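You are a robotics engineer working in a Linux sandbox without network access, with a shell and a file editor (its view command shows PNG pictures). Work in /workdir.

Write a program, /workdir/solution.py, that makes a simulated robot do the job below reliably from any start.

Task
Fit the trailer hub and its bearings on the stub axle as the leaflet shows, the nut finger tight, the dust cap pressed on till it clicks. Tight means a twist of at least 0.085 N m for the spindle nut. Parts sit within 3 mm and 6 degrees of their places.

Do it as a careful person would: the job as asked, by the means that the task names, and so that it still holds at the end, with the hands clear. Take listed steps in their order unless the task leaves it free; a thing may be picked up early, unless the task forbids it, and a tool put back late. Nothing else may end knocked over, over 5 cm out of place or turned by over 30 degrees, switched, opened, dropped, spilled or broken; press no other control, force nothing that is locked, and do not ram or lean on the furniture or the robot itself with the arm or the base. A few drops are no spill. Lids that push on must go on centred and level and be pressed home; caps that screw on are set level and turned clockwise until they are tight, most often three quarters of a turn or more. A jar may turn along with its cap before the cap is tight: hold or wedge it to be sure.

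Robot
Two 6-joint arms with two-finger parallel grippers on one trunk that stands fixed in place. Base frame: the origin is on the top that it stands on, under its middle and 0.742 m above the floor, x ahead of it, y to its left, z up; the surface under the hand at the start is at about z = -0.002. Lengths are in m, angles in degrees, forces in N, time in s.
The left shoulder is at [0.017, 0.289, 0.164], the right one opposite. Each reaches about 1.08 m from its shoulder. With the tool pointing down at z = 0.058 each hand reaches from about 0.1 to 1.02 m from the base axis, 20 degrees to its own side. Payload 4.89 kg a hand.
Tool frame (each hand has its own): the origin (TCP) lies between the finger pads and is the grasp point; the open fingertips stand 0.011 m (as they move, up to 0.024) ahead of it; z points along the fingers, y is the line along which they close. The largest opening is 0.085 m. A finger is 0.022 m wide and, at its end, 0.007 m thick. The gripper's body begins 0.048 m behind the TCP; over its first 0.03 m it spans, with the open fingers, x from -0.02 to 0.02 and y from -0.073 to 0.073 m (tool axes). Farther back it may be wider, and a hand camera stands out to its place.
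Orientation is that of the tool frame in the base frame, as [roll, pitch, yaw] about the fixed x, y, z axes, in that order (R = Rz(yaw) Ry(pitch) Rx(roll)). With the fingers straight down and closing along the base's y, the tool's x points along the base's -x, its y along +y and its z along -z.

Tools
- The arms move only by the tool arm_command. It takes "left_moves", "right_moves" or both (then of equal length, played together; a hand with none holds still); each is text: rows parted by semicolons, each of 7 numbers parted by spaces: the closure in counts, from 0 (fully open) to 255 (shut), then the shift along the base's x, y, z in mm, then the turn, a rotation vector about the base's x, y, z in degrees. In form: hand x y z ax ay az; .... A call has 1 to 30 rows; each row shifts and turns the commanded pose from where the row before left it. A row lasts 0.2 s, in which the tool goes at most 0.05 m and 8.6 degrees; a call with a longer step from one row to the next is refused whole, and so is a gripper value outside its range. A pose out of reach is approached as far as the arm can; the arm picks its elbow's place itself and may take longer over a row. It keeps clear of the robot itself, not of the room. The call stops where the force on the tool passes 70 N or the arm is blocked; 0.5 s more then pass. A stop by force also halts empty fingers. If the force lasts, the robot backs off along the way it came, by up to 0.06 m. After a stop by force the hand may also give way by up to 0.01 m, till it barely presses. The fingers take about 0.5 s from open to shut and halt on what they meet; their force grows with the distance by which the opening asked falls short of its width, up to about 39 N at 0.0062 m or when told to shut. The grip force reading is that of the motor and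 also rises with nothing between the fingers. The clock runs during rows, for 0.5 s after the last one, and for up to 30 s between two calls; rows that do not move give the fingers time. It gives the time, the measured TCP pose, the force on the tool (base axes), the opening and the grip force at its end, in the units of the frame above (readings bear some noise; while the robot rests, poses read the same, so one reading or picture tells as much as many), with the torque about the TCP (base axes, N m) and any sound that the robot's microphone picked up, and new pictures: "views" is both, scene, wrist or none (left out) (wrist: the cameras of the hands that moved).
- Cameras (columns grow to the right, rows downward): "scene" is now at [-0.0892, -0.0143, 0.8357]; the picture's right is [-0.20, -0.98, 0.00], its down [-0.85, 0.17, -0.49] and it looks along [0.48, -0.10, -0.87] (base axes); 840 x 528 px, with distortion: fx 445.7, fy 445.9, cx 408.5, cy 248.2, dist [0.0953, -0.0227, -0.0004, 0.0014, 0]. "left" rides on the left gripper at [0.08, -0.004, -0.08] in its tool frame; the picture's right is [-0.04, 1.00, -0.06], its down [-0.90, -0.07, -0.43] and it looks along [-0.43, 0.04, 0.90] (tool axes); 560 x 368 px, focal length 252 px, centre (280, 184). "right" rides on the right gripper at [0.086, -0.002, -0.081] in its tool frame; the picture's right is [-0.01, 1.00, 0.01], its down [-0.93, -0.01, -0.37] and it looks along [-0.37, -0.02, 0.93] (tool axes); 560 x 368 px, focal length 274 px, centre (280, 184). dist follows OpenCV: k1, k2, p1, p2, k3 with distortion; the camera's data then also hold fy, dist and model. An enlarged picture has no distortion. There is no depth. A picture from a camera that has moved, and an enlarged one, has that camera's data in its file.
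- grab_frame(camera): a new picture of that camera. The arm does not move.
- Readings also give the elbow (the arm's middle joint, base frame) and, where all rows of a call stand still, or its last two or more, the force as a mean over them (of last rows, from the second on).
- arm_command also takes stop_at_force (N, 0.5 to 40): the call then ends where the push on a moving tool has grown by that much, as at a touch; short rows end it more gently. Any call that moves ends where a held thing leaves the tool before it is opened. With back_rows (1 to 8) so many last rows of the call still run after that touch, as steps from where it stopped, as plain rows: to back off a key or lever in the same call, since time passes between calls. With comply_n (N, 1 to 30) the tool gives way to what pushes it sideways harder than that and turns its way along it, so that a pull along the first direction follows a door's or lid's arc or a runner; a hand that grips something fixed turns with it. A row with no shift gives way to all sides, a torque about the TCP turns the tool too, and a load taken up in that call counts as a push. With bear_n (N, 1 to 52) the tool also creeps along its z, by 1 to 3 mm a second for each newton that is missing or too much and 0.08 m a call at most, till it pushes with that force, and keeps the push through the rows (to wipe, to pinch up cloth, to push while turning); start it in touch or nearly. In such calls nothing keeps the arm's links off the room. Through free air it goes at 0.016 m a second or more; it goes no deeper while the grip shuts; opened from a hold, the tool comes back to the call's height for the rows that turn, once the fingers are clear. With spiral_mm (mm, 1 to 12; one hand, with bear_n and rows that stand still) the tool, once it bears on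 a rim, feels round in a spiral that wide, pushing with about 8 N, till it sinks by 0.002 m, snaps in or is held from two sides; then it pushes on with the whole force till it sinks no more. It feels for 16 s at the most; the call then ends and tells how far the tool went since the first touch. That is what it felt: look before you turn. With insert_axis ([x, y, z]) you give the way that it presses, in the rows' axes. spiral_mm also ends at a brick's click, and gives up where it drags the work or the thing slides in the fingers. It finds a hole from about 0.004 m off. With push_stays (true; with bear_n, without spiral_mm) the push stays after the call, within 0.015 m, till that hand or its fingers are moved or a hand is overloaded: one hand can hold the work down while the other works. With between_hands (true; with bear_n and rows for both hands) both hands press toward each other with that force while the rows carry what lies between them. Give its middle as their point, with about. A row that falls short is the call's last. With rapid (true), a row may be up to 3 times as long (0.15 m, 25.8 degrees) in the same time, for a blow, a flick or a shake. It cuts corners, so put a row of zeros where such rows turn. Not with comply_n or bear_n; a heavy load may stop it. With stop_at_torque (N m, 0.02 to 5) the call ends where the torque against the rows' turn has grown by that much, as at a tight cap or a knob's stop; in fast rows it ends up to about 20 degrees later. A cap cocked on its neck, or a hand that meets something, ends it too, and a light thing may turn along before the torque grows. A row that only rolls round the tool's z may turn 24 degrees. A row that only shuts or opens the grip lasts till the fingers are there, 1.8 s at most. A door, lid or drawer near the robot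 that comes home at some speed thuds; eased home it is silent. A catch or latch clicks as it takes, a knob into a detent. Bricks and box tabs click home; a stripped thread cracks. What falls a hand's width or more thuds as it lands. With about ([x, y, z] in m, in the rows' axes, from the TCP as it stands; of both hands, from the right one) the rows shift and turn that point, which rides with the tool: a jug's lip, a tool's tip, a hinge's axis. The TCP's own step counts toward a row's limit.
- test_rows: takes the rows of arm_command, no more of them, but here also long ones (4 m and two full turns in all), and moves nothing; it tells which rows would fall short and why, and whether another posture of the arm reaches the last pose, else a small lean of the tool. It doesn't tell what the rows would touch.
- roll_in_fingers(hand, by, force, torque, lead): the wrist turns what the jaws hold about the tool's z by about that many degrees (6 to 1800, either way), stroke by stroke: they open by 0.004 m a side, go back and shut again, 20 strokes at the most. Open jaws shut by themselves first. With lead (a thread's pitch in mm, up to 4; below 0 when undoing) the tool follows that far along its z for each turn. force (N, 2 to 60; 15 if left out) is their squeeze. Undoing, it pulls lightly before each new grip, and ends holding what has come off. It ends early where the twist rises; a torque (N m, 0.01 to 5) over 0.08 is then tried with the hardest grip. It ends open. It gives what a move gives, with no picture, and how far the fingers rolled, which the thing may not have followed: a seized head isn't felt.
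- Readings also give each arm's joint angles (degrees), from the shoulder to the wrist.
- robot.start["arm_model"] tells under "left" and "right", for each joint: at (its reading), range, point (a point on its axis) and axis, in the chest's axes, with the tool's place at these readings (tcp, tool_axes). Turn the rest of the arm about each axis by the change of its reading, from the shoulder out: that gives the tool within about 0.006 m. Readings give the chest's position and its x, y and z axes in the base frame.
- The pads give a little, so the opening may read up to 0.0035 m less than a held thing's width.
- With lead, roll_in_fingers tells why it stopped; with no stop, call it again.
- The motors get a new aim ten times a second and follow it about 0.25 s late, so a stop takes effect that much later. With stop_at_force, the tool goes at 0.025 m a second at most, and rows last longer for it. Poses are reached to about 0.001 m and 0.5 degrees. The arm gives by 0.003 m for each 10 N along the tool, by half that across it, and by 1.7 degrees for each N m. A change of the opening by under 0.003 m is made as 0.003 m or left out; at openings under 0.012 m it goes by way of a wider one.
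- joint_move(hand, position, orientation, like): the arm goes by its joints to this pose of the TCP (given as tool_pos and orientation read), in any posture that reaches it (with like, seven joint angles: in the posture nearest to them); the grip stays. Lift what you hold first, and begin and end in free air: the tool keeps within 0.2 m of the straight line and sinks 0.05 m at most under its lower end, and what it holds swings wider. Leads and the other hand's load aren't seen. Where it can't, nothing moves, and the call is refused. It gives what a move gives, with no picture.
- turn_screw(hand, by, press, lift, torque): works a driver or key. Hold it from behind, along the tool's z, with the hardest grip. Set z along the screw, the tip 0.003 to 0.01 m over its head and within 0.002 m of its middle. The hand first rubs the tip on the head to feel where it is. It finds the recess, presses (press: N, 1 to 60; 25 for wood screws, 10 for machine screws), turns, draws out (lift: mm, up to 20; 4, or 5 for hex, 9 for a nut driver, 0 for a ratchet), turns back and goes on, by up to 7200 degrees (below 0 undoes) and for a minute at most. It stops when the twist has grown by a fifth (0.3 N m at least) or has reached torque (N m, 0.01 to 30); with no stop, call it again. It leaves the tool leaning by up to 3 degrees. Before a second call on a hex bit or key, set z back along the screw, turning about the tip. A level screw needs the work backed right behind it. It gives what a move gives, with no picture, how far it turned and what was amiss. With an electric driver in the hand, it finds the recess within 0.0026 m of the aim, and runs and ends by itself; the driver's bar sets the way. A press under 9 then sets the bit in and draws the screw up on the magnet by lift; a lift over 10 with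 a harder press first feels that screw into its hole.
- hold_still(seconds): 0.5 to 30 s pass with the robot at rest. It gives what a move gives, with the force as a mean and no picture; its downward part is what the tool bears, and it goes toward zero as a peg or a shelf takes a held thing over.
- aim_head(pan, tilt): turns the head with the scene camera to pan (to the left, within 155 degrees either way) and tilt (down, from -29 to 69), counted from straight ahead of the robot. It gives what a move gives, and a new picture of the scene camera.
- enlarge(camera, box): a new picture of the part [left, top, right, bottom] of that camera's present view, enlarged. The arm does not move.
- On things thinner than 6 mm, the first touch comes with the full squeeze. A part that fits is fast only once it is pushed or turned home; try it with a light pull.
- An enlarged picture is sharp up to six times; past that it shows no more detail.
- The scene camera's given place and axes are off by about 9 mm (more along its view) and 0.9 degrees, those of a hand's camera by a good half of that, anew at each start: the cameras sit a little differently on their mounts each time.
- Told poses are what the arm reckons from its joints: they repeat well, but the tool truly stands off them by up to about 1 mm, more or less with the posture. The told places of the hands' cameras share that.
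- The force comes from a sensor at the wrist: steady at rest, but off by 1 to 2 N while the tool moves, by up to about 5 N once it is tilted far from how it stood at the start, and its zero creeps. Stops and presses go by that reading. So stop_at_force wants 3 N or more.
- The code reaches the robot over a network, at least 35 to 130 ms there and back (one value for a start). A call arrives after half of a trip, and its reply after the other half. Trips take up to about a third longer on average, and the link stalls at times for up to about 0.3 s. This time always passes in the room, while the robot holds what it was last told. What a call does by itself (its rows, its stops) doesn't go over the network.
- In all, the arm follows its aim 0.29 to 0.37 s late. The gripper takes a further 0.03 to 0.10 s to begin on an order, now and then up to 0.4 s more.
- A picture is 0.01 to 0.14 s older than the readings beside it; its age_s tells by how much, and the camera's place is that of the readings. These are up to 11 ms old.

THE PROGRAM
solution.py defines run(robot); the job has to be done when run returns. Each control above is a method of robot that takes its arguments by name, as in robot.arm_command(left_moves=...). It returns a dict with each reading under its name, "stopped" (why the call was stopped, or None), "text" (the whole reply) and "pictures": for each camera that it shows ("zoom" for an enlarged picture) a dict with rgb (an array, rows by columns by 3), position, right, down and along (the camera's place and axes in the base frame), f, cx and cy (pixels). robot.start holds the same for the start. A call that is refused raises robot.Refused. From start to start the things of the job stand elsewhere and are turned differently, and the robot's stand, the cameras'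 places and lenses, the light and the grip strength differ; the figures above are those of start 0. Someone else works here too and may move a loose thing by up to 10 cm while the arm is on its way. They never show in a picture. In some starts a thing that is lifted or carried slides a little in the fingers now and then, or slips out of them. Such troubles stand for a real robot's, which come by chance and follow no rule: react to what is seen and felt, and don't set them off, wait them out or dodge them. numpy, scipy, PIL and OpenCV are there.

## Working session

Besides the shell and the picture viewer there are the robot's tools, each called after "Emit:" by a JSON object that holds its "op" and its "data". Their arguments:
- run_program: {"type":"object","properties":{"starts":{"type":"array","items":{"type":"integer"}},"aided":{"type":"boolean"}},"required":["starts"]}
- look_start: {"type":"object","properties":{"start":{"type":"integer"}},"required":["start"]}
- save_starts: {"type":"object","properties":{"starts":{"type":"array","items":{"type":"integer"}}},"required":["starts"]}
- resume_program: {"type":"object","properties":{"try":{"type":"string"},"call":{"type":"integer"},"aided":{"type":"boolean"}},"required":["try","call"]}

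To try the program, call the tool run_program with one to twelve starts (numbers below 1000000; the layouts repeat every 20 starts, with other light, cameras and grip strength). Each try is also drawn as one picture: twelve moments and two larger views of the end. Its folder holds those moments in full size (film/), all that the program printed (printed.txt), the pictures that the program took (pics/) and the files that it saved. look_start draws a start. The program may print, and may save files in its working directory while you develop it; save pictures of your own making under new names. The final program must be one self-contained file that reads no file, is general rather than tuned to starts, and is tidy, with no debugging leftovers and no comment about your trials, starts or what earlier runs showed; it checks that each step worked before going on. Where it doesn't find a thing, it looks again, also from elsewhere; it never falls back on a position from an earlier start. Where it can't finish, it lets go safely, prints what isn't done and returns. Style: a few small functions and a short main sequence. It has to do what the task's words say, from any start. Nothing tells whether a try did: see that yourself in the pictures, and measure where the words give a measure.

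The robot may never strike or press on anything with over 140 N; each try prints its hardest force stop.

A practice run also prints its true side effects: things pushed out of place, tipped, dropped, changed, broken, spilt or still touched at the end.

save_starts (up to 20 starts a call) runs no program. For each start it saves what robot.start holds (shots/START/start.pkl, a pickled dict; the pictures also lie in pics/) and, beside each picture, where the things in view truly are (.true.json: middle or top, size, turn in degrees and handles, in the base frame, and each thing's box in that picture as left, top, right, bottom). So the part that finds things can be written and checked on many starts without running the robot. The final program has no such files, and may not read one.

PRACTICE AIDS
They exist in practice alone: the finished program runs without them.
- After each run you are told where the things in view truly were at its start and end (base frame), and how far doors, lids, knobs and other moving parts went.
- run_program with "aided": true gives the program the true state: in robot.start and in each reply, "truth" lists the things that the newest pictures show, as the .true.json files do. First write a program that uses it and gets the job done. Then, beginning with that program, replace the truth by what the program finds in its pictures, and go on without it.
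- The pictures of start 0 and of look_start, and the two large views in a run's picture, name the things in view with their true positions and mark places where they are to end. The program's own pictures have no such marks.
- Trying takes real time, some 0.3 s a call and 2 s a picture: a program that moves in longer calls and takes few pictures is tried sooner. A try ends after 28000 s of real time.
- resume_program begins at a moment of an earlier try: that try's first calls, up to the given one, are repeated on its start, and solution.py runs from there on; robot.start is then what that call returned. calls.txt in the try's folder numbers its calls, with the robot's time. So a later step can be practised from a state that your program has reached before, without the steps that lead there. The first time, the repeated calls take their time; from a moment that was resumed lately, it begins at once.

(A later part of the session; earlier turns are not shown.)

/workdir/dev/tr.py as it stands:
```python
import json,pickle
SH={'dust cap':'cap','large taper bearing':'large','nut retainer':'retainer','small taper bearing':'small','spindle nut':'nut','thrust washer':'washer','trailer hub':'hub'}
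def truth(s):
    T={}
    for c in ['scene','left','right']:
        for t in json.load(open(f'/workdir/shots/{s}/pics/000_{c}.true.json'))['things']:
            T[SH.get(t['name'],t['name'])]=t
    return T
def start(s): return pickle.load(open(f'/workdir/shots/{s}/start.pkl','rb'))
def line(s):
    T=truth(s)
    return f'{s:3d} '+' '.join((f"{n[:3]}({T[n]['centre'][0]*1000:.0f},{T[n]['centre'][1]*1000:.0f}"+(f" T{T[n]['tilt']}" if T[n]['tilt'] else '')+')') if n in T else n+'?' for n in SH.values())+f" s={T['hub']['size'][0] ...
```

```bash
cd /workdir/dev; python3 -c "
from tr import *
for s in range(20): print(line(s))
print(truth(0).keys())
print(truth(0)['hub'])
print({k:(v if k not in('pictures','arm_model','text') else '') for k,v in start(0).items()}.keys())
"; grep -h "heard" ../runs/*/trace.txt | cut -c1-50,150-400 | head -3
```

```text
  0 cap(515,174) lar(484,91) ret(208,-330) sma(494,1) nut(508,-245) was(281,-139) hub(371,231) s=0.124
  1 cap(517,185) lar(514,48) ret(161,-209) sma(540,-26) nut(358,-62 T24) was(387,-149) hub(298,356) s=0.123
  2 cap(359,304) lar(364,-233) ret(517,-220) sma(585,-118) nut(225,-187) was(315,-176) hub(418,161) s=0.133
  3 cap(434,153) lar(291,142) ret(495,-321) sma(226,-151) nut(196,26) was(299,-197) hub(166,261) s=0.127
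  4 cap(328,59) lar(152,-195) ret(247,-61) sma(453,65) nut(211,156) was(277,-17) hub(444,257) s=0.117
  5 cap(327,253) lar(333,-202) ret(250,-219 T19) sma(491,-119) nut(170,-12) was(350,-89) hub(479,32) s=0.118
  6 cap(367,-3) lar(452,82) ret(328,-260 T17) sma(488,-282) nut(175,24) was(283,-84) hub(288,233) s=0.121
  7 cap(375,161) lar(392,-147) ret(74,-276) sma(118,61) nut(418,42) was(206,-110) hub(248,255) s=0.127
  8 cap(513,220) lar(160,-192) ret(354,-186) sma(160,-29) nut(519,-47) was(312,-84) hub(463,352) s=0.117
  9 cap(365,258) lar(399,85) ret(208,-21 T17) sma(398,-8) nut(292,-134) was(232,-75) hub(5,218) s=0.134
 10 cap(254,100) lar(238,-227) ret(454,-19) sma(249,-73) nut(515,-128) was(278,16) hub(195,291) s=0.118
 11 cap(420,130) lar(347,-185) ret(195,-137) sma(460,-129) nut(343,-274) was(266,-207) hub(213,207) s=0.13
 12 cap(476,12) lar(361,-91) ret(377,-203) sma(188,-20) nut(201,89) was(302,-87) hub(358,224) s=0.127
 13 cap(456,290) lar(413,-41) ret(566,-115) sma(527,-205) nut(526,9) was(394,-117) hub(250,270) s=0.121
 14 cap(486,153) lar(447,-123) ret(165,-51) sma(256,-48) nut(178,-201) was(364,-165) hub(510,14) s=0.126
 15 cap(249,261) lar(138,95) ret(287,20 T19) sma(273,-114) nut(109,-89) was(317,-43) hub(303,389) s=0.118
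 16 cap(504,316) lar(355,-271) ret(128,-107) sma(450,-201 T20) nut(205,-8) was(344,-121) hub(478,34) s=0.123
 17 cap(194,240) lar(111,125) ret(264,-145 T13) sma(197,83) nut(382,22) was(296,31) hub(441,499) s=0.132
 18 cap(296,401) lar(365,-187) ret(215,-49) sma(544,-44) nut(449,-203) was(325,-81) hub(290,241) s=0.118
 19 cap(569,-64) lar(354,-147) ret(504,-226) sma(257,-68) nut(514,-158) was(394,-267) hub(357,146) s=0.119
dict_keys(['large', 'hub', 'small', 'washer', 'retainer', 'nut', 'cap', 'leaflet'])
{'name': 'trailer hub', 'centre': [0.371, 0.231, 0.026], 'size': [0.124, 0.124, 0.056], 'yaw': 8.0, 'tilt': 0, 'foot_top_z': [-0.002, 0.054], 'box': [548, 0, 560, 55]}
dict_keys(['stopped', 'text', 'time_s', 'left_tool_pos', 'left_orientation', 'left_force', 'left_ft_torque', 'left_width', 'left_grasp_force', 'left_joint angles', 'left_elbow', 'right_tool_pos', 'right_orientation', 'right_force', 'right_ft_torque', 'right_width', 'right_grasp_force', 'right_joint angles', 'right_elbow', 'chest position', 'chest axes', 'head pan, tilt', 'pictures', 'arm_model'])
107 156.6 arm_command l n5 g255 [0.0, 0.0, 191.0, 0] 0.0 stopped in row 5 (left hand): the held thing left the tool; the commanded pose is now the measured one ['heard: thud', 'stopped in row 5 (left hand): the held thing left the tool; the commanded pose is now the measured one']
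42 435.8 arm_command l n3 g255 [0.0, 0.0, -105.0, 0.8] [0.1, 0.11, 0.02] 0.0511 stopped in row 2 (left hand): the force on the tool changed by as much as was asked; the commanded pose now lies on the row's line, as far along as the tool got ['heard: snap', "stopped in row 2 (left hand): the force on 
```

View /workdir/runs/023_start0/film.png

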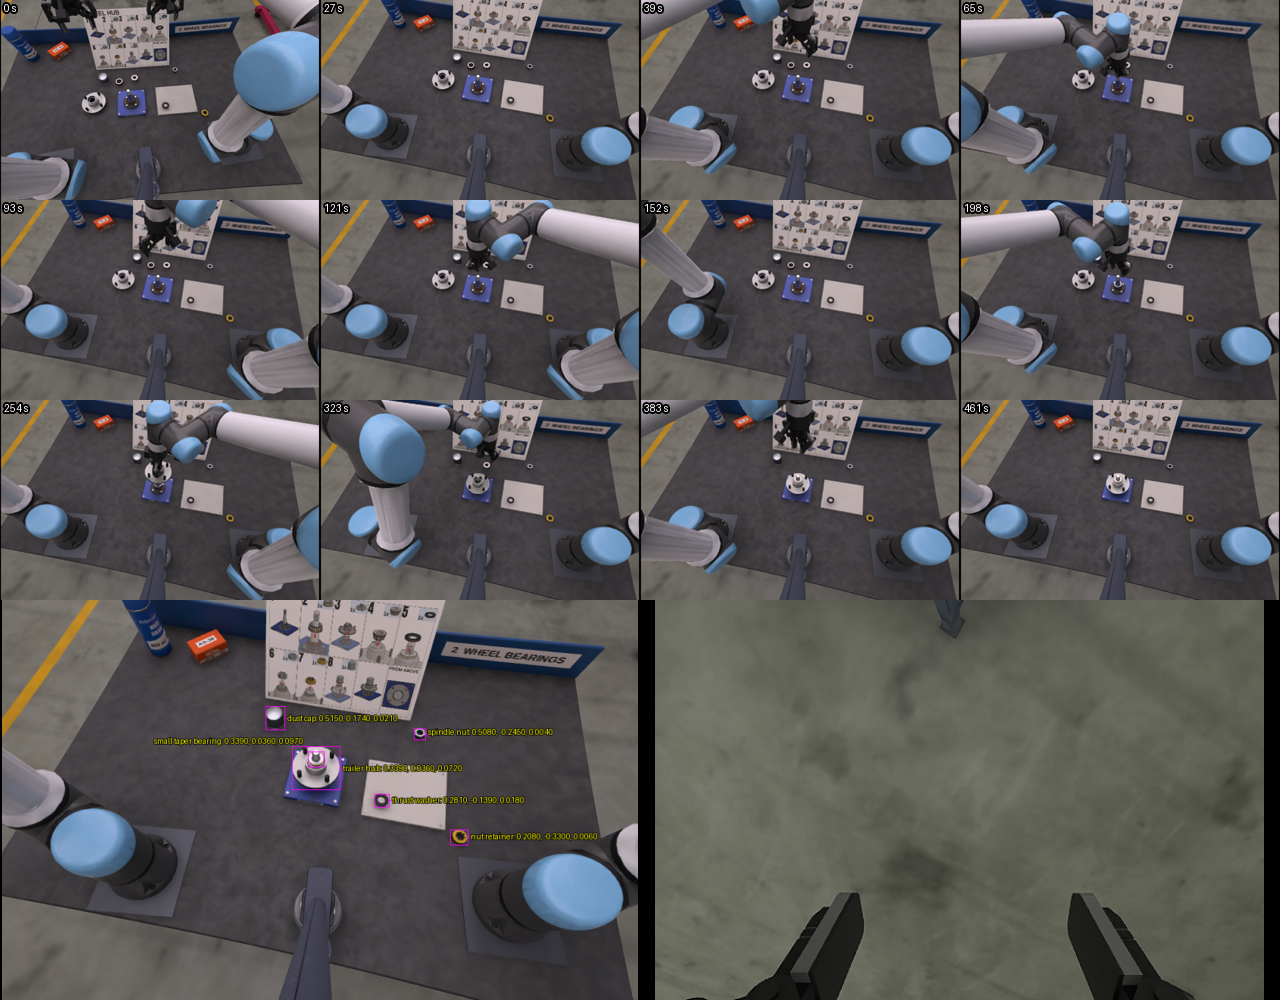

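```bash
cd /workdir; grep -l roll_in runs/*/trace.txt; f=$(grep -l roll_in runs/*/trace.txt | tail -1); grep -A8 -B3 roll_in $f | cut -c1-420 | tail -22; grep -h stop_at_torque runs/*/trace.txt | cut -c1-400 | head -5
```

```text
runs/019_start0/trace.txt
1  grab_frame  {'camera': 'left'} ->   
2 259.5 roll_in_fingers  {'hand': 'left', 'by': 720, 'force': 15, 'torque': 0.12, 'lead': 1.5} -> [0.3389, 0.036, 0.1438] [-179.5, -0.6, 140.5] [0.5, -0.5, 0.1] [0.1, 0.07, 0.01] 0.041  ['fingers rolled: 720.0', 'strokes: 6']
3  enlarge  {'camera': 'left', 'box': [194, 182, 373, 300]} ->   
4 309.6 roll_in_fingers  {'hand': 'left', 'by': 720, 'force': 15, 'torque': 0.12, 'lead': 1.5} -> [0.3388, 0.0361, 0.141] [-179.4, -1.2, 140.5] [0.7, -0.1, -0.2] [0.02, 0.1, 0.02] 0.041  ['fingers rolled: 720.0', 'strokes: 6']
5  enlarge  {'camera': 'left', 'box': [193, 185, 376, 305]} ->   
6 379.6 roll_in_fingers  {'hand': 'left', 'by': 720, 'force': 15, 'torque': 0.12, 'lead': 1.5} -> [0.3394, 0.0355, 0.1381] [179.4, -1.7, -155.5] [0.9, -0.6, 0.0] [0.09, 0.14, 0.01] 0.041 the twist at the wrist rose to the torque asked for ['fingers rolled: 636.0', 'strokes: 7', 'stopped: the twist at the wrist rose to the torque asked for']
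7  enlarge  {'camera': 'left', 'box': [191, 185, 378, 308]} ->   
```

```bash
cd /workdir; cut -c1-260 runs/020_start0/trace.txt | head -14
```

```text
1  grab_frame  {'camera': 'left'} ->   
2 380.9 arm_command l n3 g132 [0.0, 0.0, 0.0, 0.2, -1.8, 1.5]  -> [0.3388, 0.0358, 0.1382] [179.9, -0.1, -154.3] [0.6, -0.1, -0.2] [0.03, 0.1, 0.02] 0.041  
3 382.5 arm_command l n3 g255 [0.0, 0.0, 0.0, 0.0, 0.0, 0.0]  -> [0.3388, 0.0359, 0.1382] [179.9, -0.1, -154.0] [0.0, 0.3, 0.4] [0.04, 0.06, 0.12] 0.0266  
4 383.7 arm_command l n3 g255 [0.0, 0.0, 0.0, 0.0, 0.0, -5.0]  -> [0.3391, 0.0361, 0.1382] [180.0, 0.0, -157.3] [0.0, -1.3, -0.1] [0.1, 0.04, 1.04] 0.0277  
5 384.9 arm_command l n3 g255 [0.0, 0.0, 0.0, 0.0, 0.0, -5.0]  -> [0.3394, 0.0361, 0.1381] [180.0, 0.0, -162.5] [1.1, -0.6, -0.4] [-0.02, 0.05, 0.89] 0.0288  
6 386.2 arm_command l n3 g255 [0.0, 0.0, 0.0, 0.0, 0.0, -5.0]  -> [0.3396, 0.0361, 0.1381] [-180.0, 0.0, -167.5] [1.2, -1.3, 0.0] [0.08, 0.12, 0.83] 0.0295  
7 387.4 arm_command l n3 g255 [0.0, 0.0, 0.0, 0.0, 0.0, -5.0]  -> [0.3395, 0.036, 0.138] [-179.9, 0.1, -172.9] [3.2, -2.2, -0.1] [0.08, 0.01, 0.73] 0.0302  
8 388.6 arm_command l n3 g255 [0.0, 0.0, 0.0, 0.0, 0.0, -5.0]  -> [0.3395, 0.036, 0.138] [-179.9, 0.2, -178.1] [0.4, -0.9, 0.1] [0.04, 0.0, 0.63] 0.031  
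9 389.9 arm_command l n3 g255 [0.0, 0.0, 0.0, 0.0, 0.0, -5.0]  -> [0.3396, 0.0359, 0.1379] [-179.8, 0.2, 176.9] [0.9, -1.4, -0.3] [0.08, 0.09, 0.52] 0.031  
10 391.1 arm_command l n3 g255 [0.0, 0.0, 0.0, 0.0, 0.0, -5.0]  -> [0.3387, 0.036, 0.1379] [-179.8, 0.1, 171.7] [-1.8, -0.2, -0.2] [0.05, 0.11, 0.39] 0.031  
11 392.3 arm_command l n3 g255 [0.0, 0.0, 0.0, 0.0, 0.0, -5.0]  -> [0.339, 0.0359, 0.138] [-179.8, 0.2, 166.3] [0.8, -1.2, 0.2] [0.1, 0.05, 0.28] 0.0302  
12 393.6 arm_command l n3 g255 [0.0, 0.0, 0.0, 0.0, 0.0, -5.0]  -> [0.339, 0.0358, 0.138] [-180.0, 0.1, 161.2] [0.6, -1.0, -0.4] [0.13, 0.06, 0.17] 0.0299  
13 394.8 arm_command l n3 g255 [0.0, 0.0, 0.0, 0.0, 0.0, -5.0]  -> [0.339, 0.0358, 0.138] [180.0, 0.1, 156.0] [0.2, -0.6, 0.2] [0.07, 0.04, 0.06] 0.0292  
14 396.0 arm_command l n3 g255 [0.0, 0.0, 0.0, 0.0, 0.0, -5.0]  -> [0.3391, 0.0357, 0.1381] [-180.0, 0.2, 151.0] [0.6, -0.2, 0.5] [0.03, 0.09, -0.03] 0.0266  
```

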